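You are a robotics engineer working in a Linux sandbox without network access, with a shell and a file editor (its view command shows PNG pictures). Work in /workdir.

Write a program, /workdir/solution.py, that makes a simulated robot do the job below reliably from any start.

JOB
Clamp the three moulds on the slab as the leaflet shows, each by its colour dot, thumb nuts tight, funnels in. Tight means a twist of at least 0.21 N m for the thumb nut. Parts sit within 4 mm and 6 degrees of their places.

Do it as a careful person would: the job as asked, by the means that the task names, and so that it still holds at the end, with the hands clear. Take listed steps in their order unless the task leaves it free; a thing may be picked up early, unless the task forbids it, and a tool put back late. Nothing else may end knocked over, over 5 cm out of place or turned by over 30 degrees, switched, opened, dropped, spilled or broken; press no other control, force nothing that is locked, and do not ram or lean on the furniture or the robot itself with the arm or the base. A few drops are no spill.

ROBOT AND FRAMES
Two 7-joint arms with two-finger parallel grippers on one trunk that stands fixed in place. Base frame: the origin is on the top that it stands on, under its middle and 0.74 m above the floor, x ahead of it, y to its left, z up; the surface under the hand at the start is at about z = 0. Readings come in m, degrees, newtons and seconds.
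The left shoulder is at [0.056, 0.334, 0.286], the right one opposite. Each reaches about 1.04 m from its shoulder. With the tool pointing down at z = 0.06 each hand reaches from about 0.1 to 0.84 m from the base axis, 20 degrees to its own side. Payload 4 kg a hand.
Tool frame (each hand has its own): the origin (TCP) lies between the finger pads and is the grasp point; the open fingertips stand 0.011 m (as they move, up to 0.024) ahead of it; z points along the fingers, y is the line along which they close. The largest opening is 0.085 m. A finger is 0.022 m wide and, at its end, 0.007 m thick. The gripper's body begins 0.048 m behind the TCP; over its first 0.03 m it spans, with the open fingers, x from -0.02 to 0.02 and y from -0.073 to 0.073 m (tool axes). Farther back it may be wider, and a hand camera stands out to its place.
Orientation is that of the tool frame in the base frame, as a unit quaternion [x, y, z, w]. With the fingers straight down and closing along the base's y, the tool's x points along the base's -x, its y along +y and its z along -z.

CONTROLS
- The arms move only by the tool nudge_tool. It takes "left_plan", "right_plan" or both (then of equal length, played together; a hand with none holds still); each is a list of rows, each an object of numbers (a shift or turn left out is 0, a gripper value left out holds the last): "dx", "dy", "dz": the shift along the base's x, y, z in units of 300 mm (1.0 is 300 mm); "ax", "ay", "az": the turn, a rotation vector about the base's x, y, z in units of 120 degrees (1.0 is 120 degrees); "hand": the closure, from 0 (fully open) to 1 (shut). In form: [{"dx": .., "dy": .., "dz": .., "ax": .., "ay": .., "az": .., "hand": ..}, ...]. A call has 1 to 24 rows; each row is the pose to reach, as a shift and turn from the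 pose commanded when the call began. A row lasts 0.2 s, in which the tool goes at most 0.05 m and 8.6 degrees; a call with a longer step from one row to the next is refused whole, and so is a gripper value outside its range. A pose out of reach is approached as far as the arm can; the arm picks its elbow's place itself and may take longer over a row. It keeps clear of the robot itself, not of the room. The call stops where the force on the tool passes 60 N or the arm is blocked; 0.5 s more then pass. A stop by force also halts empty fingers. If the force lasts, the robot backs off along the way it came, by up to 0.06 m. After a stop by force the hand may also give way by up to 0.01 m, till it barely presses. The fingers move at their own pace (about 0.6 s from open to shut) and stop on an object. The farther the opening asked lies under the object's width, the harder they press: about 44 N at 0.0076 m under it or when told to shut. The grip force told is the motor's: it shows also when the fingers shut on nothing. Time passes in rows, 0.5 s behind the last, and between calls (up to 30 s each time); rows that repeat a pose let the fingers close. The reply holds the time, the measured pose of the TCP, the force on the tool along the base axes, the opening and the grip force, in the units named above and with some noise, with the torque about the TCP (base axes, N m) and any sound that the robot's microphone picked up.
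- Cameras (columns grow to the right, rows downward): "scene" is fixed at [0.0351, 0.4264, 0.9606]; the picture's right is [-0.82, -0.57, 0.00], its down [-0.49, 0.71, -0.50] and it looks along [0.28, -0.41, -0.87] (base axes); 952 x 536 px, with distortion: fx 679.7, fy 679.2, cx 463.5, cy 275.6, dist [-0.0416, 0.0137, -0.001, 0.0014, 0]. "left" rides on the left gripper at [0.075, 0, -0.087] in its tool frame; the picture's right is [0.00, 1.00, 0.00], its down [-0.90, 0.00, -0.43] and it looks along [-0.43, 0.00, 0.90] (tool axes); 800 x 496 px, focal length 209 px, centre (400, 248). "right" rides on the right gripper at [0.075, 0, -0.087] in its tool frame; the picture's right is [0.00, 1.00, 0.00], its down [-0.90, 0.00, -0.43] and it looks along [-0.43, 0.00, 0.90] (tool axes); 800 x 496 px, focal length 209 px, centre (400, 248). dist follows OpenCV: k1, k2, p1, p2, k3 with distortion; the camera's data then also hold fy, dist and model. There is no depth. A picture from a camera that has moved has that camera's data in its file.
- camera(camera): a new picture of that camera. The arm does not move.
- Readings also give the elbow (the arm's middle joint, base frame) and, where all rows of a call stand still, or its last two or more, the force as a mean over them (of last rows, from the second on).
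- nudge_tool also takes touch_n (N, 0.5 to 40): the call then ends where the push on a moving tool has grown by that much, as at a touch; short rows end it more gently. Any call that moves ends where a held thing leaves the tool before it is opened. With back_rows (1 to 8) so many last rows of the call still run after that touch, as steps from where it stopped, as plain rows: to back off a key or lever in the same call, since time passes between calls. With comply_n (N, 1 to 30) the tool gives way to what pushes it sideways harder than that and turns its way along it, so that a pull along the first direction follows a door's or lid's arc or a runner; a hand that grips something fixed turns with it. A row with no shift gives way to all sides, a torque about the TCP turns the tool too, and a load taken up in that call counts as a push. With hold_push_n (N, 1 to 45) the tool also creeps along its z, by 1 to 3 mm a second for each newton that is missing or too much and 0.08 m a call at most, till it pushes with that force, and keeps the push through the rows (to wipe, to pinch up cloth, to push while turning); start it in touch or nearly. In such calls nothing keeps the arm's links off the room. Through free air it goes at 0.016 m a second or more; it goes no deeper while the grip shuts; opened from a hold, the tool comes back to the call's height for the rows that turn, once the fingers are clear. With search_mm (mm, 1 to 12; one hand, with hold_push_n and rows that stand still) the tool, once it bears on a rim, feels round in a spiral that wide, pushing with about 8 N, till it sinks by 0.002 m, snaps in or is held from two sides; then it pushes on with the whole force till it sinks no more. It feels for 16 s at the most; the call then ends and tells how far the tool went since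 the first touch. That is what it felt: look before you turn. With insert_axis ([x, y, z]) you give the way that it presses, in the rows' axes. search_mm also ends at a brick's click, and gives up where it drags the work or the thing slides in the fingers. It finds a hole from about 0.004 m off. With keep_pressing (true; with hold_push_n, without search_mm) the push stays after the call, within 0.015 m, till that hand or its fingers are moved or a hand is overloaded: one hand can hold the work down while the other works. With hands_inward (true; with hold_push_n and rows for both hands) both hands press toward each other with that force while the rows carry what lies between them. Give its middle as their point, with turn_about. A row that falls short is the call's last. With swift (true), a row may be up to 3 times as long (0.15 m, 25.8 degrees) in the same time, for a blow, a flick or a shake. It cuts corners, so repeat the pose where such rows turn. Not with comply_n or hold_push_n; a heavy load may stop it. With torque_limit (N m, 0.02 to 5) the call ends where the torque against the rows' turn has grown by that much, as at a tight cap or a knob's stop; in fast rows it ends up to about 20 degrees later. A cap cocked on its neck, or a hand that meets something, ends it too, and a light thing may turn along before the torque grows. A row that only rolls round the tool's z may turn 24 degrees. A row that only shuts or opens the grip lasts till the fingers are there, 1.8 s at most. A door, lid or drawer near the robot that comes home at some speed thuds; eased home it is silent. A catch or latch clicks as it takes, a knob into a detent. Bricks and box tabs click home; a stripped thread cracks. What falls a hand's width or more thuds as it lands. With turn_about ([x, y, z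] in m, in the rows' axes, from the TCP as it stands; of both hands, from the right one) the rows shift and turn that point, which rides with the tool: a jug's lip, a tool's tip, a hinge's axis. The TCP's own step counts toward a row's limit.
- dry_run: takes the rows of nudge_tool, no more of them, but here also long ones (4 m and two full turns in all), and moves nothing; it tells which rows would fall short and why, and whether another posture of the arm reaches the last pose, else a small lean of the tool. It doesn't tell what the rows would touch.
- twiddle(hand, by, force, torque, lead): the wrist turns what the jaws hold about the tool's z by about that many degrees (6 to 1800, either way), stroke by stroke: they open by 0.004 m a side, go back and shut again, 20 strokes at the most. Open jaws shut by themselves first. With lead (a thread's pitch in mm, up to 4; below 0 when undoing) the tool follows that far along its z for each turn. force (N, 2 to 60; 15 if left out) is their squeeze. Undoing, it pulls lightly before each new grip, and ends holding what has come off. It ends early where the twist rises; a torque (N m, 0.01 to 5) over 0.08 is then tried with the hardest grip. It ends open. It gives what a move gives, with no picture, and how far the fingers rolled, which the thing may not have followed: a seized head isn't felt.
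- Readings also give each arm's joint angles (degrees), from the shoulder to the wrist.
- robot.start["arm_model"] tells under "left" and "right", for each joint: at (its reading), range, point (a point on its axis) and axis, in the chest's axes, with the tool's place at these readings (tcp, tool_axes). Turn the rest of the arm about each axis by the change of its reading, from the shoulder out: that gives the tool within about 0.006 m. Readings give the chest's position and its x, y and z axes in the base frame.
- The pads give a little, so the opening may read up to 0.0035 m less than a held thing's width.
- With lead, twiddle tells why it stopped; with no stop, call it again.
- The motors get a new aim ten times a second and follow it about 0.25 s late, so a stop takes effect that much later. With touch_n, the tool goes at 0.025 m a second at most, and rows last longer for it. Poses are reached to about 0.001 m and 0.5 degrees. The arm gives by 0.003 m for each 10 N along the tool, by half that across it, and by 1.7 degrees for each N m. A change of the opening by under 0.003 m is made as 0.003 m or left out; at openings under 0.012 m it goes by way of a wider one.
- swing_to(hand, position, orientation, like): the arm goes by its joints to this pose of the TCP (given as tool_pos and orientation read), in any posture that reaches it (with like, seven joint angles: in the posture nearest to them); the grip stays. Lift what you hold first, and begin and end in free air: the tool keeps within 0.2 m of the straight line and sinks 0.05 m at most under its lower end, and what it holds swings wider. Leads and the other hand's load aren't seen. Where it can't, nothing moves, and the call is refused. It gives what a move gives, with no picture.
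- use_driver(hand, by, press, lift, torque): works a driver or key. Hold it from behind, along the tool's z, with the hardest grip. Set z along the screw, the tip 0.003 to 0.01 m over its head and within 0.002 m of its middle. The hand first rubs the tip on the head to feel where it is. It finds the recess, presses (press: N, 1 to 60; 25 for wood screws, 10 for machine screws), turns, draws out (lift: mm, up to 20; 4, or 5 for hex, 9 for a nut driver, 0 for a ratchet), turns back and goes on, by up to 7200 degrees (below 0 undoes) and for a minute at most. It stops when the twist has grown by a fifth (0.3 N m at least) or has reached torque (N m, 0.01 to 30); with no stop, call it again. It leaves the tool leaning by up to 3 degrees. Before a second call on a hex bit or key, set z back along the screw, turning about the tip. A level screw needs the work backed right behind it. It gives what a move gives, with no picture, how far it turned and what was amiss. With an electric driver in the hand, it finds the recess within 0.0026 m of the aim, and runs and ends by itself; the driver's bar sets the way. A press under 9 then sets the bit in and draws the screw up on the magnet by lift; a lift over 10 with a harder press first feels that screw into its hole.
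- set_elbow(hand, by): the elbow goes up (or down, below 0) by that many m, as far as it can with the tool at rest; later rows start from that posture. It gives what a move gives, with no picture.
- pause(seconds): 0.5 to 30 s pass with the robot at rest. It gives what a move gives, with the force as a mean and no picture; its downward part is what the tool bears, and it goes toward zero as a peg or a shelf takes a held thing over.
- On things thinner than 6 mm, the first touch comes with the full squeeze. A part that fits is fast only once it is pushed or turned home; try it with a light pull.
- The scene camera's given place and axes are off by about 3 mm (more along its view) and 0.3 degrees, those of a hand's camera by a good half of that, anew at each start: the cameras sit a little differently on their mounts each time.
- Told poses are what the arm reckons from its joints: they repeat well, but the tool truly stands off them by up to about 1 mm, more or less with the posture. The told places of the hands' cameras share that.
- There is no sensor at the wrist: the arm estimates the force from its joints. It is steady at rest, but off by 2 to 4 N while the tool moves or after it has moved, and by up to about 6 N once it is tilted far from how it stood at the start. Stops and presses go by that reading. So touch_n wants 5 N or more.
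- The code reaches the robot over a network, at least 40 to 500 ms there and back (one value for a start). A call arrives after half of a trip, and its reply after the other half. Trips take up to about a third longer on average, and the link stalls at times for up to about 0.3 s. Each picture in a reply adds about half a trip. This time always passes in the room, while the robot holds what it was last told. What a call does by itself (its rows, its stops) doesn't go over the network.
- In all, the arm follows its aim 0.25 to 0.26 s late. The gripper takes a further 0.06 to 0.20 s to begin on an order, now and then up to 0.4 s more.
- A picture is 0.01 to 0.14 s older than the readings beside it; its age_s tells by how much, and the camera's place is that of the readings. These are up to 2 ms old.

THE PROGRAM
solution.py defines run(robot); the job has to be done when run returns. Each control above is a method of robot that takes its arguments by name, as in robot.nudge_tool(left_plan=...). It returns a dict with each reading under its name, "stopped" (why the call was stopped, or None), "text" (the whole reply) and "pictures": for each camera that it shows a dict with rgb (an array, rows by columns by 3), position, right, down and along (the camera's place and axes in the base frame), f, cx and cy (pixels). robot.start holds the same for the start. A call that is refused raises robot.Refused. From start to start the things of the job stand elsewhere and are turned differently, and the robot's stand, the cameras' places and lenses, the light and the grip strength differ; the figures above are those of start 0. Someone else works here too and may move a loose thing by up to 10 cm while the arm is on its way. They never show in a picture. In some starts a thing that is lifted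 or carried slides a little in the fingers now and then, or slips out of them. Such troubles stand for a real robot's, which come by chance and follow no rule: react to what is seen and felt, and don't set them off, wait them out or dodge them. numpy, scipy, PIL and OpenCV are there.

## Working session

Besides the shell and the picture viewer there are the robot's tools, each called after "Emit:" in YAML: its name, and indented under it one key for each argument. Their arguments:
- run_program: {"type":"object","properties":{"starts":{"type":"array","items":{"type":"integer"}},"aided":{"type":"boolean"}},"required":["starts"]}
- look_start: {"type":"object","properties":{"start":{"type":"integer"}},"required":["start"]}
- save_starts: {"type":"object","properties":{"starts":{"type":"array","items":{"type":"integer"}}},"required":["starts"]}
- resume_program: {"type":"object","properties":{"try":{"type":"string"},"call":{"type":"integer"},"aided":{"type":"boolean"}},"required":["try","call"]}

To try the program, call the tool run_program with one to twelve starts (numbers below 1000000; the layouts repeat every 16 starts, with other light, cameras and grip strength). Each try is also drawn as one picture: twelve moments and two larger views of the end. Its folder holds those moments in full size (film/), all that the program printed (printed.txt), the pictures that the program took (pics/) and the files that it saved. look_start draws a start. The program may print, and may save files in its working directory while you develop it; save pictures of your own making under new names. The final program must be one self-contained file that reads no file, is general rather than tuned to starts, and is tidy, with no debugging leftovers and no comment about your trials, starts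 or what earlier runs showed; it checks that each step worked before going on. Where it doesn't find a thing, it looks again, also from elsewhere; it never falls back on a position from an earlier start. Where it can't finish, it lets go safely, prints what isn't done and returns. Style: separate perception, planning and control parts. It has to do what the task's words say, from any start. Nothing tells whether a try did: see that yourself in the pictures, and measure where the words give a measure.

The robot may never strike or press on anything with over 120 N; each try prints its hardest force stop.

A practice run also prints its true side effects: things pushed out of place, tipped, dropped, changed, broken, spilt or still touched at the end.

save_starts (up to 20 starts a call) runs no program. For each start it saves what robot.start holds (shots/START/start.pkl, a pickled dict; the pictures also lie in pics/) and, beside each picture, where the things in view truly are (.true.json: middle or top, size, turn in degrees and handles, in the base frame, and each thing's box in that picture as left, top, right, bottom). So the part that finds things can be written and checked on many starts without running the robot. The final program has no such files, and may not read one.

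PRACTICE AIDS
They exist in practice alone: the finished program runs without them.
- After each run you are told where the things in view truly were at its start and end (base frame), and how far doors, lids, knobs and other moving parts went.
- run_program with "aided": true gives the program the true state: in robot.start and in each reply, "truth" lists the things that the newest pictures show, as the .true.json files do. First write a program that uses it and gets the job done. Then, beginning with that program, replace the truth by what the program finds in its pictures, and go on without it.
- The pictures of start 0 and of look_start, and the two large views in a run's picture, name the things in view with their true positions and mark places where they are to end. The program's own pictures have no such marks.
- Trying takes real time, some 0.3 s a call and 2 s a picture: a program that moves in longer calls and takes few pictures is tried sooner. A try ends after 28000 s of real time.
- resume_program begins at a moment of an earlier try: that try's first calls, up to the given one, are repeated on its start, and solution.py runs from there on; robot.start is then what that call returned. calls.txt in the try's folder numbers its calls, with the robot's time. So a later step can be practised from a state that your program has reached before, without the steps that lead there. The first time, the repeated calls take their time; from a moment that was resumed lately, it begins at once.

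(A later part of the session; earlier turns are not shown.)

```bash
cd /workdir; cat src/60_skills.py
```

```text
# ============================================================================
# Control: getting about and looking round
# ============================================================================

SURVEY_HEIGHT = 0.33
SURVEY_SPOTS = ((0.28, 0.12), (0.56, 0.13), (0.53, 0.48), (0.27, 0.6))  # for the left hand; it parks at the last
OTHER_SPOTS = ((0.36, 0.04), (0.66, 0.05), (0.68, 0.32), (0.38, 0.36), (0.27, 0.6))
WIDE_LOOKS, CLOSE_LOOKS = ((0.17, 0.04), (0.17, 0.12), (0.27, 0.04)), ((0.11, 0.07), (0.17, 0.1), (0.17, 0), (0.27, 0))
SURE_MERIT = 1.1


class Scout:
    """Moves the arms through free air and keeps the bench up to date with their cameras."""

    def __init__(self, robot):
        link = Link(robot)
        self.arms = {side: Arm(link, side) for side in ("left", "right")}
        self.arms["left"].other, self.arms["right"].other = self.arms["right"], self.arms["left"]
        self.bench, self.parks, self.surveys = Bench(), {}, 0
        self.working, self.held, self.in_hand = self.arms["left"], None, None

    def space(self, arm):
        things = [thing for thing in self.bench.things if thing is not self.held]
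        return Space(arm.chain, things, self.bench.clutter, arm.other.chain, arm.other.joints)

    def travel(self, arm, joints):
        """Bring the arm, with what it holds, to a posture: straight if that ends near it, else by swings."""
        space, target, balls = self.space(arm), arm.chain.tool_at(joints), hand_balls(arm.opening)
        if self.held:
            balls = np.vstack([balls, load_balls(self.held.kind, self.in_hand)])
        end, room = space.glide(arm.joints[None], arm.pose, target, balls)
        needed = min(0.02, space.room(np.array([arm.joints, joints]), balls).min() - 0.002)
        if room[0] > max(needed, 0) and np.abs(end[0] - joints).max() < 0.15:
            arm.move(target)
            return
        route = space.route(arm.joints, joints, balls)
        if route is None:
            raise Trouble(f"the {arm.side} arm has no free way")
        for stop in route:
            arm.swing(stop)

    def visit(self, arm, *targets):
        """Go to the handiest of some poses and open the empty hand there; returns whether one could be reached."""
        space, balls, options = self.space(arm), hand_balls(FULL_OPENING), []
        for target in targets:
            joints, costs = space.stances(target, balls)
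            options += zip(costs + np.abs(joints - arm.joints).max(1, initial=0) / 3, joints)
        for _, joints in sorted(options, key=lambda option: option[0])[:9:3]:
            try:
                self.travel(arm, joints)
                arm.set_opening(FULL_OPENING)
                return True
            except Moved:
                self.withdraw(arm)
                break
            except Trouble:
                LOG("visit failed")
                continue
        return False

    def withdraw(self, arm):
        """Back the hand away from the parts, straight up if there is room for that."""
        rise, space = min(0.15 - arm.pose[2, 3], 0.1), self.space(arm)
        ways = [share * rise * way for share in (1, 0.4) for way in (Z, -arm.pose[:3, 2])] if rise > 0.01 else []
        for way in ways:
            end, valid = arm.chain.follow(arm.joints[None], pose(way) @ arm.pose, 8)
            if valid[0] and space.room(np.linspace(arm.joints, end[0], 5)[2:], hand_balls(arm.opening)).min() > -0.003:
                arm.creep(arm.pose[:3, 3] + way, 0.005, 15)
                return

    def park(self, arm):
        if arm.side in self.parks and np.abs(arm.joints - self.parks[arm.side]).max() > 0.2:
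            self.travel(arm, self.parks[arm.side])

    def take_arm(self, side):
        """The arm, with its camera calibrated and the other arm out of its way."""
        arm = self.arms[side]
        self.park(arm.other)
        self.working = arm
        if arm.mount_error is None and self.bench.one("slab"):
            self.calibrate(arm)
        return arm

    def calibrate(self, arm):
        """Find how the hand's camera sits by looking at the slab with the hand turned three ways."""
        slab, space, balls = self.bench.one("slab"), self.space(arm), hand_balls(arm.opening)
        outward, plans = unit((slab.middle - arm.chain.shoulder) * [1, 1, 0]), []
        for height, reach in itertools.product((0.14, 0.2, 0.27), (0, 0.08, -0.08, 0.16)):
            for place in turns_of(pose(slab.pose[:3, 3] + reach * outward + height * Z) @ turn(Z, yaw_of(slab.pose)), 8):
                joints, costs = space.stances(place @ DOWN, balls)
                for sense in (1, -1) if len(joints) else ():
                    room = space.glide(joints, place @ DOWN, place @ turn(Z, sense * 170) @ DOWN, balls)[1]
                    plans += [(cost + np.abs(start - arm.joints).max() / 3, start, sense)
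                              for start, cost, free in zip(joints, costs, room) if free > 0.02]
            if plans:
                break
        else:
            arm.mount_error = np.eye(4)
            return
        _, start, sense = min(plans, key=lambda plan: plan[0])
        self.travel(arm, start)
        views = [arm.look()]
        for _ in range(2):
            arm.move(pose(arm.pose[:3, 3]) @ turn(Z, sense * 85) @ pose(rotation=arm.pose[:3, :3]))
            views.append(arm.look())
        result = estimate_mount(views, slab, self.bench.near(slab.middle, 0.3, slab))
        LOG("mount", arm.side, result and P6(result[0]), result and P6(result[1]))
        if result is None and self.surveys < 2:
            raise Moved("the slab is not where it was")
        arm.mount_error = result[0] if result else np.eye(4)
        self.bench.move_slab(result[1] if result else slab.pose)

    def survey(self):
        """Views of the whole table from both hands, which end parked; every second survey is from other places."""
        views, spots = [], OTHER_SPOTS if self.surveys % 2 else SURVEY_SPOTS
        for arm in self.arms.values() if not self.surveys else ():
            arm.move(shift(z=max(SURVEY_HEIGHT - arm.pose[2, 3], 0)) @ arm.pose)
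        self.surveys += 1
        for arm in sorted(self.arms.values(), key=lambda arm: abs(arm.pose[1, 3])):
            sign = 1 if arm.side == "left" else -1
            for x, y in spots:
                if self.visit(arm, shift(x, sign * y, SURVEY_HEIGHT) @ turn(Z, sign * 90) @ DOWN):
                    views.append(arm.look())
            self.parks.setdefault(arm.side, arm.joints)
            self.park(arm)
        return views

    def take_stock(self):
        """Survey the table and bring the bench up to date; returns the views."""
        views = self.survey()
        self.bench.recheck(views)
        self.bench.find_missing(views)
        self.bench.map_clutter(views)
        LOG("stock: missing", self.bench.missing(), self.bench.dots)
        return views

    def look_round(self, point, looks, bearings=(0, 120, 240)):
        """Views of a point from several sides; looks are pairs of the hand's height and its distance, the best first."""
        views, fixed = [], self.working
        screens = [solid for solid in self.bench.near(point, 0.2) if solid.gap(point) > 0.005]

        def has_sight(tool):
            return not any(solid.hides(apply(tool, CAMERA_MOUNT[:3, 3]), point[None], 0.002)[0] for solid in screens)

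        for arm in sorted(self.arms.values(), key=lambda arm: np.linalg.norm(arm.chain.shoulder - point) - 0.15 * (arm is fixed)):
            self.take_arm(arm.side)
            for bearing in sorted(bearings, key=lambda bearing: (bearing - yaw_of(arm.pose @ DOWN) + 60) % 360):
                options = [[shift(*point[:2], max(height, point[2] + 0.08)) @ turn(Z, bearing + aside) @ shift(x=-back) @ DOWN
                            for aside in (0, 30, -30)] for height, back in looks]
                if any(self.visit(arm, *tools) for tools in [filter(has_sight, tools) for tools in options] + options[:1]):
                    views.append(arm.look())
            if len(views) >= min(len(bearings), 2):
                break
        return views

    def search(self, kind, colour):
        """Look for a missing part about where it was last seen, and failing that all over the table."""
        point = self.bench.last_seen.pop((kind, colour), None)
        if (kind, colour) not in self.bench.missing():
            return
        if point is not None and kind in GRIPS:
            if self.follow_up(self.look_round(point, WIDE_LOOKS), area_about(point, 0.32), kind, colour):
                return
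        views = self.take_stock()
        if (kind, colour) in self.bench.missing() and kind in GRIPS:
            self.follow_up(views, WORK_AREA, kind, colour)

    def follow_up(self, views, area, kind, colour):
        """Take a close look at whatever may be the part in these views; returns whether it was found."""
        guesses = FallenFinder(views, area, self.bench.things, kind, colour).guesses() if views else []
        LOG("guesses", [(round(m, 2), t.middle.round(3), round(tilt_of(t.pose))) for m, t in guesses])
        for _, guess in [guess for guess in guesses if self.bench.has_room_at(guess[1].middle)][:3]:
            facing = np.degrees(np.arctan2(guess.pose[1, 2], guess.pose[0, 2]))
            close = self.look_round(guess.middle, CLOSE_LOOKS, facing + np.array([0, 120, 240]))
            area = area_about(guess.middle, 0.07 + SHAPES[kind].size[0] / 2)
            for merit, thing in FallenFinder(close, area, self.bench.things, kind, colour).guesses(guess.pose)[:1] if close else ():
                LOG("close look", thing.name, round(merit, 2), thing.middle.round(3), round(tilt_of(thing.pose)))
                for view in close: DRAW(view, self.bench.things + [thing], "search")
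                if merit > SURE_MERIT and self.bench.has_room_at(thing.middle):
                    self.bench.add(thing)
                    return True
        return False


# ============================================================================
# Control: taking parts and seating them
# ============================================================================

SNUG_TWIST, AIMED_TWIST, LEAST_TWIST = 0.32, 0.38, 0.29  # N m; the job's 0.21 with a margin for the readings' scatter
SEATED = 0.0035


class Fitter(Scout):
    """Carries out transfers, and makes good what goes wrong in them."""

    transfer = None

    def planner(self, thing):
        chains, postures = ({side: getattr(arm, name) for side, arm in self.arms.items()} for name in ("chain", "joints"))
        return Planner(self.bench, chains, self.parks, postures, thing)

    def advance(self, things, seat):
        """Bring one of the things to the seat, or else to a stop on the way; failing both, push one to freer ground."""
        planners = [self.planner(thing) for thing in things]
        for way, planner in itertools.product((Planner.direct, Planner.relay), planners):
            if transfer := way(planner, seat):
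                self.carry_out(planner.thing, transfer)
                return
        if not seat.bears(things[0]) and (shove := planners[0].shove()):
            self.shove(things[0], *shove)
        raise Trouble(f"there was no way to take the {things[0].name}")

    def shove(self, thing, side, stance, push):
        LOG("=== shove", thing.name, side, push.round(3), P6(stance.tool))
        arm = self.take_arm(side)
        arm.set_opening(0.0)
        self.travel(arm, stance.joints)
        arm.move(shift(z=0.04) @ stance.tool)
        self.bench.lose(thing)
        if not arm.lower(stance.tool[2, 3], 0.003):
            arm.creep(stance.tool[:3, 3] + push, 0.003)
            arm.nudge(-0.005 * unit(push))

    def carry_out(self, thing, transfer):
        LOG("=== transfer", thing.name, transfer.side, round(transfer.cost, 1), transfer.seat.anchor is not None, "lean %.0f %.0f" % (angle(transfer.pick.tool[:3, 2], -Z), angle(transfer.put.tool[:3, 2], -Z)))
        arm, self.transfer = self.take_arm(transfer.side), transfer
        thing.shunned += ((transfer.side, transfer.grasp.tool),)
        to_screw = thing.kind == "nut" and transfer.seat.anchor
        self.reach(arm, thing)
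        self.grip(arm, thing)
        if to_screw and transfer.seat.bears(thing) and arm.holds_fast():
            self.tighten(arm, thing.pose[2, 3])
        else:
            self.lift(arm, thing)
            self.travel(arm, transfer.put.joints)
            (self.screw_on if to_screw else self.put)(arm)
        arm.set_opening(transfer.put.opening)
        thing.pose, self.held = transfer.seat.pose(transfer.place), None
        arm.nudge(transfer.put.way, step=0.02)
        if transfer.seat.anchor and transfer.seat.anchor.kind != "holder":
            self.check_seated(thing, arm.look())
        elif will_tip(thing.kind, thing.pose) or not self.bench.check_loose(arm.look(), thing, True):
            self.bench.lose(thing)
        thing.shunned = ()

    def reach(self, arm, thing):
        """Bring the open fingers round a part."""
        stance, grasp = self.transfer.pick, self.transfer.grasp
        back = pose(0.04 * unit(stance.way))
        arm.set_opening(stance.opening)
        self.travel(arm, stance.joints)
        for _ in range(2):
            view = arm.look()
            shown = self.bench.review(view, thing)
            DRAW(view, self.bench.things, "pick")
            goal = self.keeping_spin(thing, thing.pose, stance.tool @ inverse(grasp.tool)) @ grasp.tool
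            offset, rotation = difference(stance.tool, goal)
            LOG("pick", thing.name, shown, D(offset, rotation))
            if not shown or np.linalg.norm(offset) > 0.012 or np.linalg.norm(rotation) > 12:
                raise Trouble(f"the {thing.name} is not where it was")
            arm.move(back @ goal)
        arm.align(back @ goal)
        if arm.creep(goal[:3, 3] + 0.003 * unit(stance.way), 0.004) or arm.creep(goal[:3, 3], 0.0015):
            raise Trouble(f"the fingers met something at the {thing.name}")
        arm.align(goal, 0.0005)

    def grip(self, arm, thing):
        arm.set_opening(0.0)
        LOG("gripped", arm.opening, self.transfer.grasp.width, arm.reading("gripper_force"), arm.reading("contact_force"))
        if not self.grips(arm, thing):
            arm.set_opening(self.transfer.pick.opening)
            self.bench.lose(thing)
            raise Trouble(f"the {thing.name} did not come between the fingers")
        self.held, self.in_hand = thing, inverse(self.transfer.grasp.tool)

    def lift(self, arm, thing):
        """Take the gripped part from its place."""
        stance, goal = self.transfer.pick, arm.pose
        if arm.creep(goal[:3, 3] + 0.012 * unit(stance.way), 0.004, 15):
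            arm.creep(goal[:3, 3], 0.002)
            arm.set_opening(stance.opening)
            self.held = None
            raise Trouble(f"the {thing.name} is stuck")
        arm.move(pose(stance.way_out) @ goal, 0.02, 0.02)
        self.check_hold(arm, arm.look())

    def grips(self, arm, thing):
        """Whether the fingers stand as far apart as they should with the part between them."""
        least, most = {"nut": (-0.003, 0.0025), "funnel": (-0.003, 0.001)}.get(thing.kind, (-0.005, 0.002))
        return least < arm.opening - self.transfer.grasp.width < most

    @staticmethod
    def keeping_spin(thing, place, former):
        """A round part's new pose, with no more turn about its axis than it had in a former one."""
        if thing.kind not in ROUND:
            return place
        hinge = np.cross(former[:3, 2], place[:3, 2]) + 1e-12
        return pose(place[:3, 3]) @ turn(hinge, angle(former[:3, 2], place[:3, 2])) @ pose(rotation=former[:3, :3])

    def check_hold(self, arm, view):
        """Make sure that the part is in the fingers and measure how it sits there; returns how well its outline fits."""
        thing, grasp = self.held, self.transfer.grasp
        if not self.grips(arm, thing):
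            raise Trouble(f"the {thing.name} is not in the fingers")
        thing.pose, solids = view.tool @ self.in_hand, self.bench.near(view.tool[:3, 3], 0.1, thing)
        pressed = replace(thing)
        if thing.kind in SOFT:
            pressed.pressed = thing.shape.squeezed(np.abs(grasp.tool[:3, 1]).argmax(), arm.opening - 0.0005)
        fits = [fit_outline([view], pressed, solids, spread_of(2, 0.7, 2, 0.5, 2, 0.5), view.tool @ shift(z=0.015))]
        if fits[0].agreement < CLOSE_AGREEMENT:
            slid = spread_of(5, 0.7, 5, 0.5, 8, 12 if thing.kind == "nut" else 0.5)
            fits.append(fit_outline([view], pressed, solids, slid, view.tool @ shift(z=0.015)))
        fit = fits[-1] if fits[-1].agreement > fits[0].agreement + 0.1 else fits[0]
        LOG("in hand", P6(shift(z=-0.015) @ inverse(view.tool) @ fit.pose @ grasp.tool @ shift(z=0.015)), "agr %.2f" % fit.agreement, fit.points, len(fits), (fit.errors * [1e3, 1e3, 1e3, 57, 57, 57]).round(2))
        if fit.agreement > 0.4:
            thing.pose, self.in_hand = fit.pose, inverse(view.tool) @ fit.pose
        return fit.agreement

    def aim(self, arm):
        """The pose of the tool that puts the part in its seat, from a fresh view of both."""
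        view, thing, seat = arm.look(), self.held, self.transfer.seat
        if self.check_hold(arm, view) < GOOD_AGREEMENT and thing.kind == "funnel":
            raise Trouble("the funnel is askew in the fingers")
        base = self.bench.sight(view, seat.anchor) if seat.anchor else np.eye(4)
        DRAW(view, self.bench.things, "aim")
        if base is None:
            raise Moved(f"the {seat.anchor.name} is not where it was")
        goal = self.keeping_spin(thing, base @ self.transfer.place, thing.pose) @ inverse(self.in_hand)
        if angle(goal[:3, 2], self.transfer.put.tool[:3, 2]) > 15:
            raise Trouble(f"the {thing.name} has turned in the fingers")
        return goal

    def line_up(self, arm, height):
        """Bring the held part to a height above its seat; returns the tool's pose for the seat itself."""
        for _ in range(4 if self.transfer.seat.anchor else 1):
            goal = self.aim(arm)
            above = shift(z=height) @ goal
            offset, rotation = difference(arm.pose, above)
            LOG("line up", D(offset, rotation))
            if np.linalg.norm(offset[:2]) > 0.004 or np.linalg.norm(rotation) > 2:
                arm.move(shift(z=max(-offset[2], 0)) @ above)
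            if np.linalg.norm(offset) < 0.003 and np.linalg.norm(rotation) < 1.5:
                break
            if offset[2] < -0.003 and arm.creep(above[:3, 3], 0.005, 12):
                raise Trouble(f"the {self.held.name} met something on its way down")
            arm.move(above, 0.015)
        arm.align(above)
        return goal

    def slide_in(self, arm, goal):
        """Lower the part into its seat, feeling round where it catches; returns whether it got to the bottom."""
        bottom, depth = goal[2, 3], self.transfer.seat.depth
        slack = 0.006 if not depth else 0.003 if depth > PIN else 0.002
        for attempt in range(4):
            for height, step in ((depth - 0.005, 0.001), (0.003, 0.002), (-0.002, 0.001)):
                if max(bottom + height, bottom - 0.002) < arm.pose[2, 3] and arm.lower(bottom + max(height, -0.002), step):
                    break
            LOG("lowered", D(*difference(goal, arm.pose)), arm.reading("contact_force"))
            may_tilt = depth and self.held.kind in LONG and not attempt  # with one end caught on its stud
            if arm.pose[2, 3] - bottom < (0.0008 if may_tilt else slack):
                return True
            sank = depth and arm.feel_in()
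            LOG("felt", D(*difference(goal, arm.pose)), arm.reading("contact_force"), sank)
            if not sank or arm.pose[2, 3] - bottom < 0.001:
                return arm.pose[2, 3] - bottom < slack
        return False

    def put(self, arm):
        clear = self.transfer.seat.depth + 0.005
        for _ in range(3):
            goal = self.line_up(arm, clear)
            if self.slide_in(arm, goal):
                return
            DRAW(arm.look(), self.bench.things, "stuck")
            arm.creep(np.r_[arm.pose[:2, 3], goal[2, 3] + clear + 0.003], 0.004, 20)
        raise Trouble(f"the {self.held.name} does not go in")

    def screw_on(self, arm):
        """Set the nut on its stud and start it, without letting go until the thread holds it; then tighten it."""
        depth = self.transfer.seat.depth
        for attempt in range(5):
            bottom = self.line_up(arm, depth + 0.004)[2, 3]
            arm.lower(bottom - 0.002, 0.001)
            LOG("nut touch", round(1e3 * (arm.pose[2, 3] - bottom), 1), arm.reading("contact_force"))
            if attempt or arm.pose[2, 3] > bottom + depth - 0.0012:
                arm.feel_in()
            for degrees in (20, -45):
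                arm.nudge(rotation=degrees * Z)
            if arm.holds_fast():
                self.tighten(arm, self.transfer.seat.pose(self.transfer.place)[2, 3] + THREAD)
                return
            LOG("NUT NOT FAST")
        raise Trouble("the nut does not find its stud")

    def tighten(self, arm, height):
        """Turn the held nut down from a height in bouts, with the open fingers set square round it after each; then wind it up."""
        nut, grasp, bottom = self.held, self.transfer.grasp, self.transfer.seat.pose(self.transfer.place)[2, 3]
        nut.pose, self.held = shift(*(arm.pose @ self.in_hand)[:2, 3], height), None
        for bout in range(10):
            is_snug, sunk = arm.twiddle(1800 if bout else 30, SNUG_TWIST)
            if arm.opening < grasp.width - 0.005:
                self.bench.lose(nut)
                raise Trouble("the nut has come off its stud")
            if is_snug and bout and (twist := arm.wind_up(AIMED_TWIST)) >= LEAST_TWIST:
                print(f"a nut is tight with {twist:.2f} N m")
                return
            nut.pose[2, 3] = max(nut.pose[2, 3] - sunk, bottom)
            arm.set_opening(max(arm.opening, grasp.width + 0.008))
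            square = pose(nut.pose[:3, 3] + grasp.tool[2, 3] * Z) @ turn(Z, yaw_of(arm.pose @ DOWN)) @ DOWN
            LOG("square", D(*difference(arm.pose, square)))
            arm.nudge(*difference(arm.pose, square), 0.002, touch_n=8)
        raise Trouble("the nut does not come tight")

    def check_seated(self, thing, view):
        """Make sure that a part sits in its place on the slab, with more looks from elsewhere if in doubt."""
        thing.fitted = True
        results = [self.bench.misfit(view, thing)]
        DRAW(view, self.bench.things, "after")
        if results[0][0] is None or results[0][0] > SEATED:
            for other in self.look_round(thing.middle, CLOSE_LOOKS, yaw_of(view.tool @ DOWN) + np.array([90, 200])):
                results.append(self.bench.misfit(other, thing))
                DRAW(other, self.bench.things, "after")
        results = sorted((result for result in results if result[0] is not None), key=lambda result: result[0])
        results = results or [(np.inf, thing.pose)]
        if results[(len(results) - 1) // 2][0] > SEATED:
            thing.fitted, thing.pose = False, results[0][1]
            if results[0][0] == np.inf:
                self.bench.lose(thing)
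            raise Trouble(f"the {thing.name} does not sit in its place")

    def check_funnels(self):
        """A last look at the funnels, the only parts that nothing holds down."""
        for view in self.look_round(self.bench.one("bar").middle, CLOSE_LOOKS, yaw_of(self.bench.one("bar").pose) + np.array([90])):
            for funnel in self.bench.all("funnel"):
                self.check_seated(funnel, view)

    def recover(self):
        """After a trouble: set down a part that is still held, give up one that is not, and draw the hand away."""
        arm, thing = self.working, self.held
        arm.settle()
        if thing:
            with suppress(Trouble):
                self.set_down(arm)
            LOG("DROPPED", thing.name, P6(arm.pose), arm.opening)
            thing.pose, self.held = arm.pose @ self.in_hand, None
            self.bench.lose(thing)
        self.withdraw(arm)

    def set_down(self, arm):
        """Leave what the hand still holds on bare table, or failing that on whatever is under it."""
        if arm.opening > 0.004:
            self.withdraw(arm)
            stance = self.planner(self.held).set_down(arm.side, Grasp(inverse(self.in_hand), arm.opening + 0.001, 0))
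            if stance:
                with suppress(Trouble):
                    self.travel(arm, stance.joints)
                arm.settle()
        if arm.opening > 0.004:
            ground = arm.pose[2, 3] - apply(arm.pose @ self.in_hand, self.held.shape.corners)[:, 2].min()
            if not arm.lower(ground + 0.008, 0.003):
                arm.lower(ground - 0.01, 0.001)
            arm.set_opening(arm.opening + 0.012)
```

```bash
cd /workdir; cat runs/036_start300034/printed.txt | head -60; sed -n 355,430p runs/036_start300034/calls.txt | cut -c1-170; ls runs/036_start300034/pics | tail -50 | grep png | tr '\n' ' '
```

```text
a nut is tight with 0.64 N m
a nut is tight with 0.36 N m
the fingers met something at the funnel
the funnel does not sit in its place
the funnel does not sit in its place
the funnel does not sit in its place
the funnel does not sit in its place
the funnel does not sit in its place
the funnel does not sit in its place
the funnel does not sit in its place
the funnel does not sit in its place
Not fitted: funnel, funnel, funnel
355 626.2 s nudge_tool
356 629.3 s nudge_tool
357 631.5 s nudge_tool
358 633.3 s nudge_tool
359 635.6 s nudge_tool
360 637.2 s nudge_tool
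361 637.5 s camera
362 644.3 s swing_to
363 648.2 s swing_to
364 649.6 s nudge_tool
365 654.5 s swing_to
366 654.8 s camera
367 656.6 s nudge_tool
368 656.9 s camera
369 658.2 s nudge_tool
370 659.3 s nudge_tool
371 660.3 s nudge_tool
372 661.3 s nudge_tool
373 664.1 s nudge_tool
374 665.4 s nudge_tool
375 666.4 s nudge_tool
376 667.4 s nudge_tool
377 668.4 s nudge_tool
378 670.0 s nudge_tool
379 671.7 s nudge_tool
380 673.7 s nudge_tool
381 674.0 s camera
382 681.8 s swing_to
383 682.1 s camera
384 685.0 s nudge_tool
385 686.0 s nudge_tool
386 686.4 s camera
387 687.6 s nudge_tool
388 688.6 s nudge_tool
389 689.7 s nudge_tool
390 693.2 s nudge_tool
391 694.6 s nudge_tool
392 696.8 s nudge_tool
393 698.8 s nudge_tool
394 700.6 s nudge_tool
395 706.1 s twiddle
396 707.3 s nudge_tool
397 773.6 s twiddle
398 775.0 s nudge_tool
399 846.5 s twiddle
400 847.7 s nudge_tool
401 874.8 s twiddle
402 876.4 s nudge_tool
403 877.4 s nudge_tool
404 878.4 s nudge_tool
405 879.5 s nudge_tool
406 880.5 s nudge_tool
407 881.5 s nudge_tool
408 883.1 s nudge_tool
409 884.6 s nudge_tool
410 886.2 s nudge_tool
411 886.5 s camera
412 890.2 s nudge_tool
413 896.1 s swing_to
414 896.4 s camera
415 898.2 s nudge_tool
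416 898.5 s camera
417 899.9 s nudge_tool
418 900.9 s nudge_tool
419 901.9 s nudge_tool
420 904.7 s nudge_tool
421 905.9 s nudge_tool
422 907.0 s nudge_tool
423 908.0 s nudge_tool
424 909.0 s nudge_tool
425 910.6 s nudge_tool
426 912.3 s nudge_tool
427 914.3 s nudge_tool
428 914.6 s camera
429 918.4 s swing_to
430 918.7 s camera
765_right.png 769_right.png 771_right.png 784_right.png 786_right.png 789_right.png 798_right.png 801_right.png 803_right.png 807_right.png 809_right.png 821_right.png 823_right.png 826_right.png 835_right.png 838_right.png 840_right.png 847_left.png 849_left.png 862_left.png 864_left.png 868_left.png 877_left.png 880_left.png 882_left.png 
```

```bash
cd /workdir; ls runs/036_start300034/pics | grep png | awk -F_ '$1>=355 && $1<=440' | tr '\n' ' '; cat runs/036_start300034/pics/375_left.json; python3 - <<'E'
import cv2,glob,numpy as np
fs=[f for f in sorted(glob.glob('/workdir/runs/036_start300034/pics/*.png')) if 365<=int(f.split('/')[-1][:3])<=412]
print(fs)
ims=[cv2.resize(cv2.imread(f),(600,372)) for f in fs]
for im,f in zip(ims,fs): cv2.putText(im,f.split('/')[-1],(5,20),0,0.6,(0,0,255),2)
while len(ims)%3: ims.append(0*ims[0])
cv2.imwrite('/tmp/w/barseq.png',np.vstack([np.hstack(ims[i:i+3]) for i in range(0,len(ims),3)]))
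E
```

```text
358_right.png 367_right.png 372_left.png 375_left.png 388_left.png 390_left.png 394_left.png 404_left.png 409_right.png 411_right.png 425_right.png 427_right.png 430_right.png {"position": [0.2943, -0.2783, 0.1521], "right": [0.0289, 0.9996, 0.0008], "down": [0.9, -0.0264, 0.435], "along": [0.4348, -0.0119, -0.9004], "f": 208.7, "cx": 400.0, "cy": 248.0, "age_s": 0.128}['/workdir/runs/036_start300034/pics/367_right.png', '/workdir/runs/036_start300034/pics/372_left.png', '/workdir/runs/036_start300034/pics/375_left.png', '/workdir/runs/036_start300034/pics/388_left.png', '/workdir/runs/036_start300034/pics/390_left.png', '/workdir/runs/036_start300034/pics/394_left.png', '/workdir/runs/036_start300034/pics/404_left.png', '/workdir/runs/036_start300034/pics/409_right.png', '/workdir/runs/036_start300034/pics/411_right.png']
```

View /tmp/w/barseq.png

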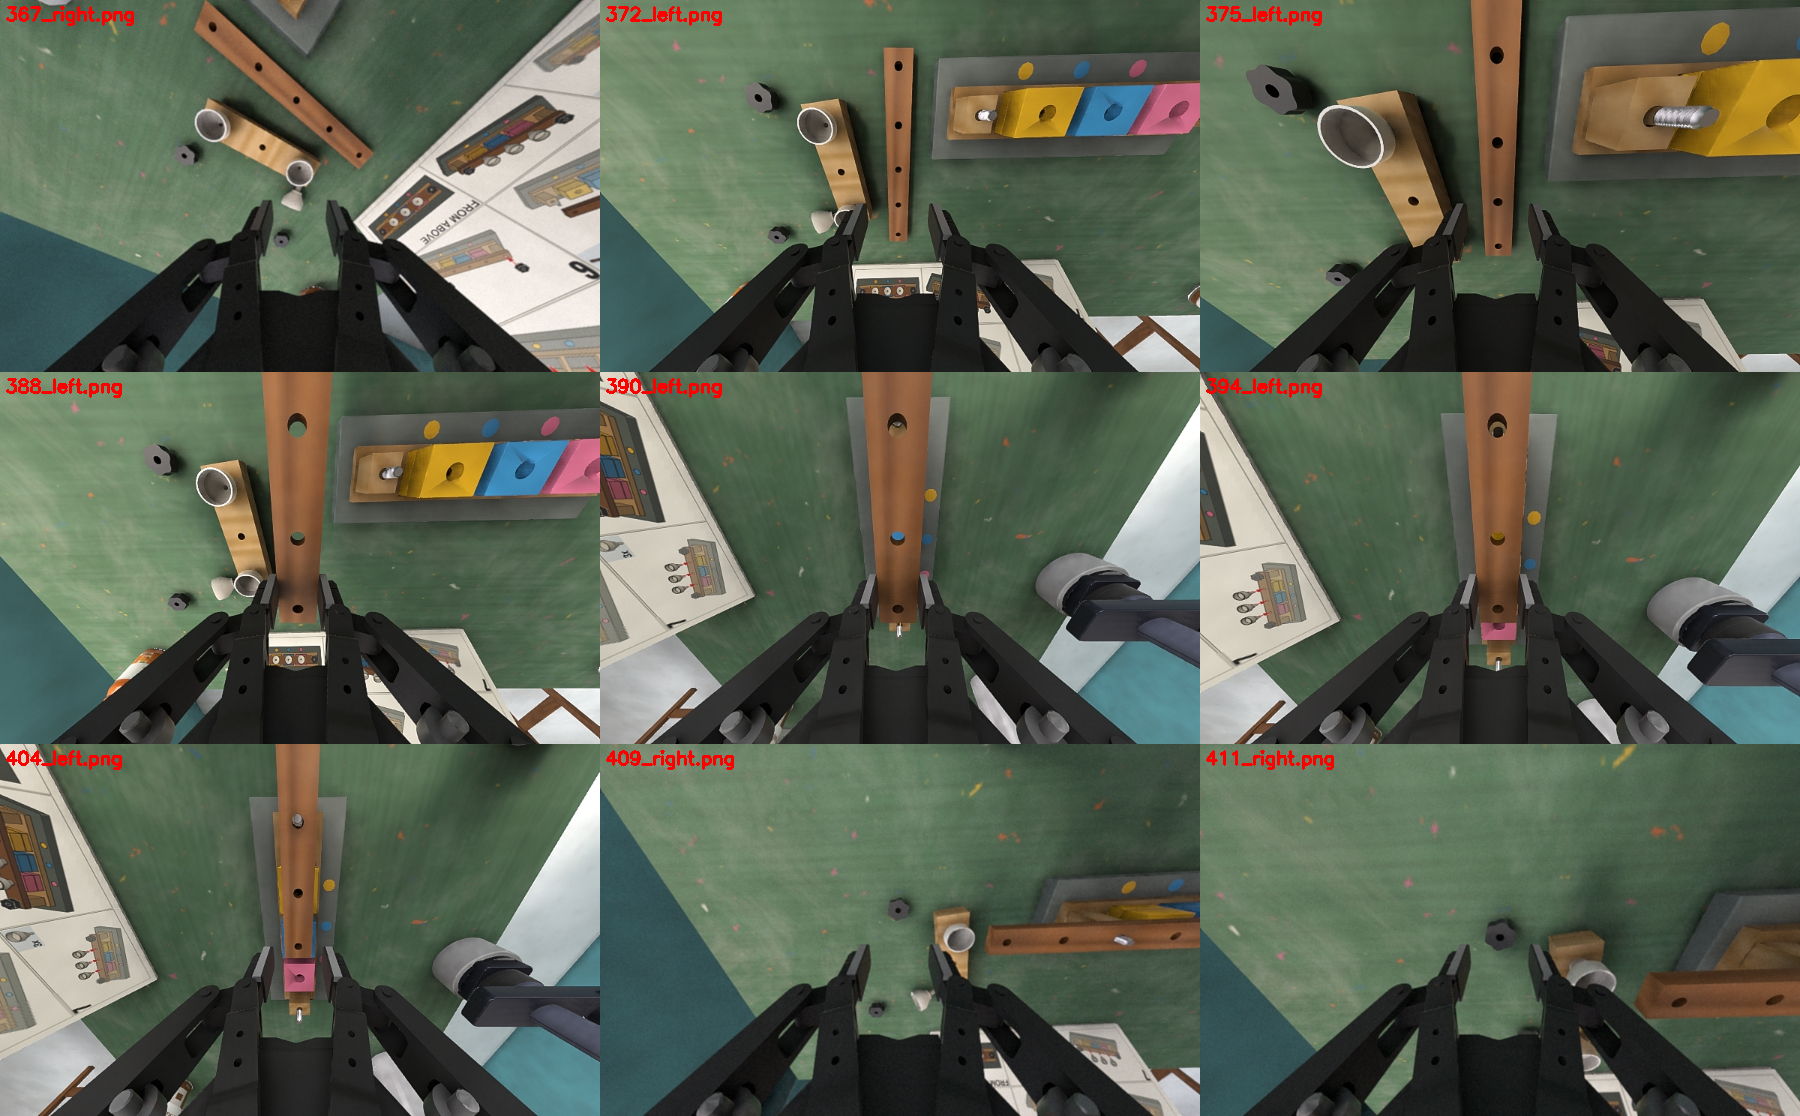

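```bash
cd /workdir; sed -n 1,86p src/30_perception.py; grep -n "def look" -A22 src/50_control.py; grep -n "CAMERA_MOUNT *=" -A2 src/*.py; grep -n "class Thing" -A60 src/20_parts.py; nproc
```

```text
# ============================================================================
# Perception: pictures, colours and the fit of a part's outline
# ============================================================================

# Each material's tint: its warmth (red over blue) and its greenness, in logarithms.
TINTS = {"table": (0, 0.238), "grey": (0.01, 0.035), "wood": (0.3, 0.095), "brown": (0.31, 0), "yellow": (0.68, 0.42),
         "pink": (0.19, -0.42), "blue": (-0.5, 0.22), "teal": (-0.24, 0.31)}
MATERIALS = list(TINTS)
AKIN = {"wood": "brown", "brown": "wood"}  # in strong light one can pass for the other
UNSEEN = 255


def is_among(labels, *materials):
    return np.isin(labels, [MATERIALS.index(material) for material in materials if material])


class View:
    """A picture from a hand's camera, with its place and the robot's parts that block it."""

    def __init__(self, picture, place, tool, blockers):
        self.place, self.tool, self.blockers = place, tool, blockers
        self.focal, self.centre = picture["f"], np.array([picture["cx"], picture["cy"]]) - 0.5
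        self.image = cv2.GaussianBlur(picture["rgb"].astype(np.float32), (0, 0), 0.6)
        tint = np.log(cv2.GaussianBlur(self.image, (0, 0), 0.6) + 4) @ np.float32([[0.5, -0.5], [0, 1], [-0.5, -0.5]])
        tints = np.float32(list(TINTS.values()))
        self.labels = np.uint8(((tint - self.cast(tint)) @ tints.T - (tints ** 2).sum(1) / 2).argmax(2))

    def cast(self, tint):
        """The colour cast of the light and the camera, judged by the table; some of its greenness is lost to sheen."""
        ground, tint = self.ground(), tint[1::4, 1::4]
        middle = (np.abs(ground[..., :2] - (0.4, 0)) < (0.35, 0.62)).all(2)
        table = tint[middle & (np.abs(tint - TINTS["table"]) < (0.3, 0.1)).all(2)]
        return np.float32((np.median(table, 0) - TINTS["table"]) * (1, 0.65) if len(table) > 100 else (0, 0))

    def ground(self):
        """Where the ray through every fourth pixel meets the table's plane."""
        height, width = self.image.shape[:2]
        rays = self.rays(np.stack(np.meshgrid(np.arange(1.5, width, 4), np.arange(1.5, height, 4)), -1))
        return self.eye + rays * (self.eye[2] / np.maximum(-rays[..., 2:], 0.15))

    def rays(self, pixels):
        """The way through each pixel from the eye to a depth of 1."""
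        return (pixels - self.centre) / self.focal @ self.place[:3, :2].T + self.place[:3, 2]

    @property
    def eye(self):
        return self.place[:3, 3]

    def depth(self, points):
        return (points - self.eye) @ self.place[:3, 2]

    def project(self, points):
        local = (points - self.eye) @ self.place[:3, :3]
        return self.focal * local[..., :2] / np.maximum(local[..., 2:], 1e-3) + self.centre

    def shows(self, points, solids=(), grow=0.0015):
        """Whether each point is in the picture, with neither the robot nor a solid before it."""
        pixels = self.project(points)
        shown = (self.depth(points) > 0.03) & ((pixels > 3) & (pixels < np.array(self.image.shape[1::-1]) - 4)).all(1)
        for solid in itertools.chain(self.blockers, solids):
            if shown.any():
                shown[shown] = ~solid.hides(self.eye, points[shown], grow)
        return shown

    def colours(self, pixels):
        return cv2.remap(self.image, pixels.astype(np.float32), None, cv2.INTER_CUBIC, borderMode=cv2.BORDER_REPLICATE)

    def shades(self, points):
        """The logarithm of the brightness at some points."""
        return np.log(self.colours(self.project(points)[None])[0].mean(1).clip(0) + 4)

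    @cached_property
    def open_labels(self):
        """The labels, with UNSEEN wherever the robot hides the table."""
        ground = self.ground()
        shown = np.uint8(self.shows(ground.reshape(-1, 3), grow=0.003).reshape(ground.shape[:2]))
        return np.where(cv2.resize(shown, self.labels.shape[::-1], interpolation=cv2.INTER_NEAREST), self.labels, UNSEEN)

    def labels_at(self, points, labels=None):
        labels = self.open_labels if labels is None else labels
        return cv2.remap(labels, self.project(points).astype(np.float32), None, cv2.INTER_NEAREST, borderValue=UNSEEN)

    def is_made_of(self, pixels, *materials):
        columns, rows = np.moveaxis(np.clip(np.rint(pixels), 0, np.array(self.labels.shape[::-1]) - 1).astype(int), -1, 0)
        return is_among(self.labels[rows, columns], *materials)

173:    def look(self):
174-        """A view from the hand's camera."""
175-        picture = self.link.call("camera", camera=self.side)["pictures"][self.side]
176-        axes = np.column_stack([picture[name] for name in ("right", "down", "along")])
177-        place = pose(picture["position"], Rotation.from_matrix(axes).as_matrix())
178-        tool = place @ inverse(CAMERA_MOUNT)
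179-        self.bias = tool[:3, 3] - self.reading("tool_pos")
180-        blockers = [solid.moved(tool) for solid in hand_solids(self.opening)] + self.chain.blockers(self.joints)[:-1]
181-        blockers += self.other.chain.blockers(self.other.joints) + [Solid(s.place, s.half + 0.004, s.is_round) for s in TRUNK]
182-        return View(picture, place if self.mount_error is None else place @ self.mount_error, tool, blockers)
183-
184-
src/20_parts.py:282:CAMERA_MOUNT = shift(0.075, 0, -0.087) @ turn(Y, -25.5) @ turn(Z, 90)
src/20_parts.py-283-FULL_OPENING = 0.0853
src/20_parts.py-284-FINGER_WIDTH = 0.022
220:class Thing:
221-    """A part on the bench; the origin of its pose is the middle of its foot."""
222-
223-    kind: str
224-    pose: np.ndarray
225-    colour: str = ""
226-    fitted: bool = False  # it is in its place in the assembly
227-    studied: bool = False  # its pose comes from close looks from several sides
228-    pressed: Shape | None = None  # its shape while the fingers deform it
229-    shunned: tuple = ()  # the holds on it that have led to trouble
230-
231-    @property
232-    def shape(self):
233-        return self.pressed or SHAPES[self.kind]
234-
235-    @property
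236-    def name(self):
237-        return f"{self.colour} {self.kind}".strip()
238-
239-    @property
240-    def material(self):
241-        return self.colour or {"frame": "wood", "holder": "wood", "bar": "brown"}.get(self.kind, "grey")
242-
243-    @property
244-    def middle(self):
245-        return apply(self.pose, self.shape.size[2] / 2 * Z)
246-
247-    @property
248-    def corners(self):
249-        return apply(self.pose, self.shape.corners)
250-
251-    def solids(self):
252-        return [solid.moved(self.pose) for solid in self.shape.solids]
253-
254-    def bounds(self):
255-        return Solid(self.pose @ shift(z=self.shape.size[2] / 2), self.shape.size / 2, self.kind in ROUND)
256-
257-
258-LONG, SOFT, ROUND = ("frame", "bar"), ("block", "cover"), ("nut", "funnel")
259-LYING_TILT = 65.5  # of a funnel that rests on its spout and its cup
260-# The turns that give each part's ways to lie: upright, on a side, upside down.
261-RESTS = {kind: [np.eye(4)] for kind in SHAPES}
262-RESTS.update(dict.fromkeys(SOFT, [np.eye(4), turn(X, 90), turn(Y, 90), turn(X, 180)]))
263-RESTS.update(frame=[np.eye(4), turn(X, 108), turn(X, -108), turn(X, 180)], bar=[np.eye(4), turn(X, 90)],
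264-             nut=[np.eye(4), turn(Y, 90), turn(Y, 180)], funnel=[np.eye(4), turn(Y, LYING_TILT), turn(Y, 90), turn(Y, 180)])
265-
266-
267-def quarter_turns(place):
268-    """0 for a part that is about upright, 1 for one on its side and 2 for one that is upside down."""
269-    return round(tilt_of(place) / 90)
270-
271-
272-def resting(kind, rotation):
273-    """The pose of a part that is turned so and rests on the table with its middle over the origin."""
274-    shape = SHAPES[kind]
275-    place = rotation @ shift(z=-shape.size[2] / 2)
276-    return shift(z=-apply(place, shape.corners)[:, 2].min()) @ place
277-
278-
279-TRUNK = [Solid.rod((0, 0, 0), (0, 0, 0.055), 0.052), Solid.rod((0, 0, 0), (0, 0, 0.08), 0.04),
280-         Solid.box((-0.11, 0.08), span(0.065), (0.075, 0.115)), Solid.rod((0, 0, 0.1), (-0.16, 0, 0.72), 0.02),
2
```

```bash
cd /workdir; grep -n "def set_down" -B2 -A28 src/45_transfers.py; grep -n "class Seat" -A45 src/4*.py; grep -n "GRIPS *=" -A40 src/*.py | head -90; ls runs | sed 's/_.*//' | uniq -c | tr '\n' ' '
```

```text
266-        return None
267-
268:    def set_down(self, side, grasp):
269-        """A stance from which the part, held with a grasp, can be left on bare table; None if there is none."""
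270-        kind, space = self.thing.kind, self.spaces[side]
271-        loaded = np.vstack([hand_balls(grasp.width), load_balls(kind, inverse(grasp.tool))])
272-        spins = turns_of(spin_of(kind, inverse(grasp.tool)).T, 2 if kind in LONG else 4)
273-        rests = [resting(kind, rest @ spin) for rest in RESTS[kind] for spin in (spins if quarter_turns(rest) == 1 else spins[:1])]
274-        for spot in self.free_spots(min(rests, key=lambda rest: (rest @ grasp.tool)[2, 2]), self.thing.pose):
275-            for stance in self.stances(side, spot, grasp, False)[:1]:
276-                if space.route(self.postures[side], stance.joints, loaded):
277-                    return stance
278-        return None
279-
280-    def takes(self, seat):
281-        """The best few holds with which the part can be taken where it lies."""
282-        holds = ((side, grasp) for side, grasp in self.holds(self.thing.pose, seat)
283-                 if any(self.can_come(side, pick) for pick in self.stances(side, self.thing.pose, grasp, True)[:1]))
284-        return list(itertools.islice(holds, 8))
285-
286-    def onward(self, spot, seat):
287-        """The next transfers from a spot on the table: to the seat, or else a quarter turn nearer to upright."""
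288-        kind = self.thing.kind
289-        turned = (Seat(None, list(itertools.islice(self.free_spots(rest, spot), 24 if kind in LONG else 8)))
290-                  for rest in rests_of(kind, spot, quarter_turns(spot) - 1))
291-        seats = (option for option in itertools.chain([seat], turned) if option.places)
292-        return next(filter(None, (self.transfers(spot, option, self.holds(spot, option)[:16]) for option in seats)), [])
293-
294-    def is_free(self, place):
295-        """Whether the part would lie on bare table in this pose, well clear of everything."""
296-        points, clutter = apply(place, self.thing.shape.edges[::2, :3]), self.bench.clutter
src/45_transfers.py:9:class Seat:
src/45_transfers.py-10-    """Where a part goes: poses on an anchor (or on the table), how deep it slides in and how high a rim surrounds it."""
src/45_transfers.py-11-
src/45_transfers.py-12-    anchor: Thing | None
src/45_transfers.py-13-    places: list
src/45_transfers.py-14-    depth: float = 0.0
src/45_transfers.py-15-    rim: float = 0.0
src/45_transfers.py-16-
src/45_transfers.py-17-    def pose(self, place):
src/45_transfers.py-18-        return self.anchor.pose @ place if self.anchor else place
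src/45_transfers.py-19-
src/45_transfers.py-20-    def distance(self, thing):
src/45_transfers.py-21-        return distance(thing.pose, self.pose(self.places[0]))
src/45_transfers.py-22-
src/45_transfers.py-23-    def bears(self, thing):
src/45_transfers.py-24-        offset = (thing.pose - self.pose(self.places[0]))[:3, 3]
src/45_transfers.py-25-        return self.anchor is not None and np.linalg.norm(offset[:2]) < 0.005 and abs(offset[2]) < 0.015
src/45_transfers.py-26-
src/45_transfers.py-27-    def filled_by(self, thing):
src/45_transfers.py-28-        """The pose in the seat that a part has got into by itself, or None."""
src/45_transfers.py-29-        return next((place for place in map(self.pose, self.places)
src/45_transfers.py-30-                     if np.linalg.norm(thing.corners - apply(place, thing.shape.corners), axis=1).max() < 0.0025), None)
src/45_transfers.py-31-
src/45_transfers.py-32-
src/45_transfers.py-33-@dataclass(eq=False)
src/45_transfers.py-34-class Stance:
src/45_transfers.py-35-    """An arm's posture a straight way back from a pose of the tool, and the opening that fits there."""
src/45_transfers.py-36-
src/45_transfers.py-37-    joints: np.ndarray
src/45_transfers.py-38-    tool: np.ndarray
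src/45_transfers.py-39-    way: np.ndarray
src/45_transfers.py-40-    opening: float
src/45_transfers.py-41-    cost: float
src/45_transfers.py-42-    way_out: np.ndarray  # by which a part is taken from there
src/45_transfers.py-43-    joints_out: np.ndarray  # the posture at its end
src/45_transfers.py-44-
src/45_transfers.py-45-
src/45_transfers.py-46-@dataclass
src/45_transfers.py-47-class Transfer:
src/45_transfers.py-48-    side: str
src/45_transfers.py-49-    grasp: Grasp
src/45_transfers.py-50-    pick: Stance
src/45_transfers.py-51-    put: Stance
src/45_transfers.py-52-    seat: Seat
src/45_transfers.py-53-    place: np.ndarray
src/45_transfers.py-54-    cost: float
src/45_transfers.py:61:GRIPS = {"frame": (RAIL / 2, 0.0025), "bar": (BAR / 2, 0.0025), "block": (BLOCK / 2, 0.0045),
src/45_transfers.py-62-         "cover": (COVER / 2, 0.0045), "nut": (0.011, 0.0025), "funnel": (CUP, 0.003)}
src/45_transfers.py-63-
src/45_transfers.py-64-
src/45_transfers.py-65-def spin_of(kind, place):
src/45_transfers.py-66-    """The turn about its own axis that gives a round part a level y."""
src/45_transfers.py-67-    return turn(Z, np.degrees(np.arctan2(place[2, 1], place[2, 0])) * (kind in ROUND and tilt_of(place) > 1))
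src/45_transfers.py-68-
src/45_transfers.py-69-
src/45_transfers.py-70-def closings_of(kind, start):
src/45_transfers.py-71-    """Where the fingers can close on a part: a pose between them whose y is their line, the width and a cost."""
src/45_transfers.py-72-    (length, width, height), middle = SHAPES[kind].size, shift(z=GRIPS[kind][0])
src/45_transfers.py-73-    if kind in ROUND:
src/45_transfers.py-74-        places = turns_of(middle @ spin_of(kind, start), 24 if kind == "nut" else 12)
src/45_transfers.py-75-        return [(place, 0.030 if kind == "nut" else width, 2 * (kind == "nut" and index % 2)) for index, place in enumerate(places)]
src/45_transfers.py-76-    lines = [(middle, width, 0), (middle @ turn(X, 90), RAIL if kind == "frame" else height, 2)]
src/45_transfers.py-77-    if kind in SOFT:
src/45_transfers.py-78-        lines.append((middle @ turn(Z, 90), length, 1))
src/45_transfers.py-79-    else:
src/45_transfers.py-80-        lines += [(shift(y=side * width / 2) @ lines[1][0], lines[1][1], 4) for side in (-1, 1)]
src/45_transfers.py-81-        lines = [(shift(x) @ line, across, cost + abs(x) / 0.03) for line, across, cost in lines for x in np.linspace(-0.12, 0.12, 9)]
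src/45_transfers.py-82-    for side in (-1, 1) if kind == "frame" else ():
src/45_transfers.py-83-        lines += [(shift(side * PITCH / 2, 0, RAIL / 2) @ turn(Z, 90), RIB, 4),
src/45_transfers.py-84-                  (shift(side * STUD_X, 0, 0.031) @ turn(Z, 90), POST_WIDTH, 4)]
src/45_transfers.py-85-    return [(place, across, cost) for line, across, cost in lines for place in turns_of(line, 2)]
src/45_transfers.py-86-
src/45_transfers.py-87-
src/45_transfers.py-88-def leaves_room(kind, grasp):
src/45_transfers.py-89-    """Whether the hand, open a little, keeps clear of the rest of the part."""
src/45_transfers.py-90-    balls = hand_balls(grasp.width + 0.008)
src/45_transfers.py-91-    return min((solid.gap(apply(grasp.tool, balls[:, :3])) - balls[:, 3]).min() for solid in SHAPES[kind].solids) > 0.003
src/45_transfers.py-92-
src/45_transfers.py-93-
src/45_transfers.py-94-def grasps_of(kind, start, end, rim=0.0):
src/45_transfers.py-95-    """The grasps that reach a part from above, with the fingertips over its foot, in both of two poses."""
src/45_transfers.py-96-    floor, ups = GRIPS[kind][1], np.array([start[2, :3], end[2, :3]])
src/45_transfers.py-97-    feet = (SHAPES[kind].corners @ ups.T).min(0) + [floor, max(floor, rim + 0.0025)]
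src/45_transfers.py-98-    offsets = [(0 * Z, 0)] + [(0.012 * ups[0], 2)] * (kind in SOFT) + [(-0.006 * Z, 1.5), (-0.011 * Z, 3)] * (kind == "funnel")
src/45_transfers.py-99-    grasps, least_depth = [], -0.001 if kind == "nut" else -0.006  # by which the fingertips pass the middle
src/45_transfers.py-100-    for (line, width, cost), pitch in itertools.product(closings_of(kind, start), range(0, 360, 15)):
src/45_transfers.py-101-        middle, tool = line[:3, 3], pose(rotation=line[:3, :3]) @ DOWN @ turn(Y, pitch)
      1 002       1 003       1 005       1 006       4 007      12 008       3 009       1 010       1 011       4 012       8 013      12 014      12 018       1 019       1 020      12 021      12 022      12 023       1 024       1 025       1 026      12 027      12 028      12 029      12 030       1 031       1 032       1 033       1 034       1 035      12 036 
```

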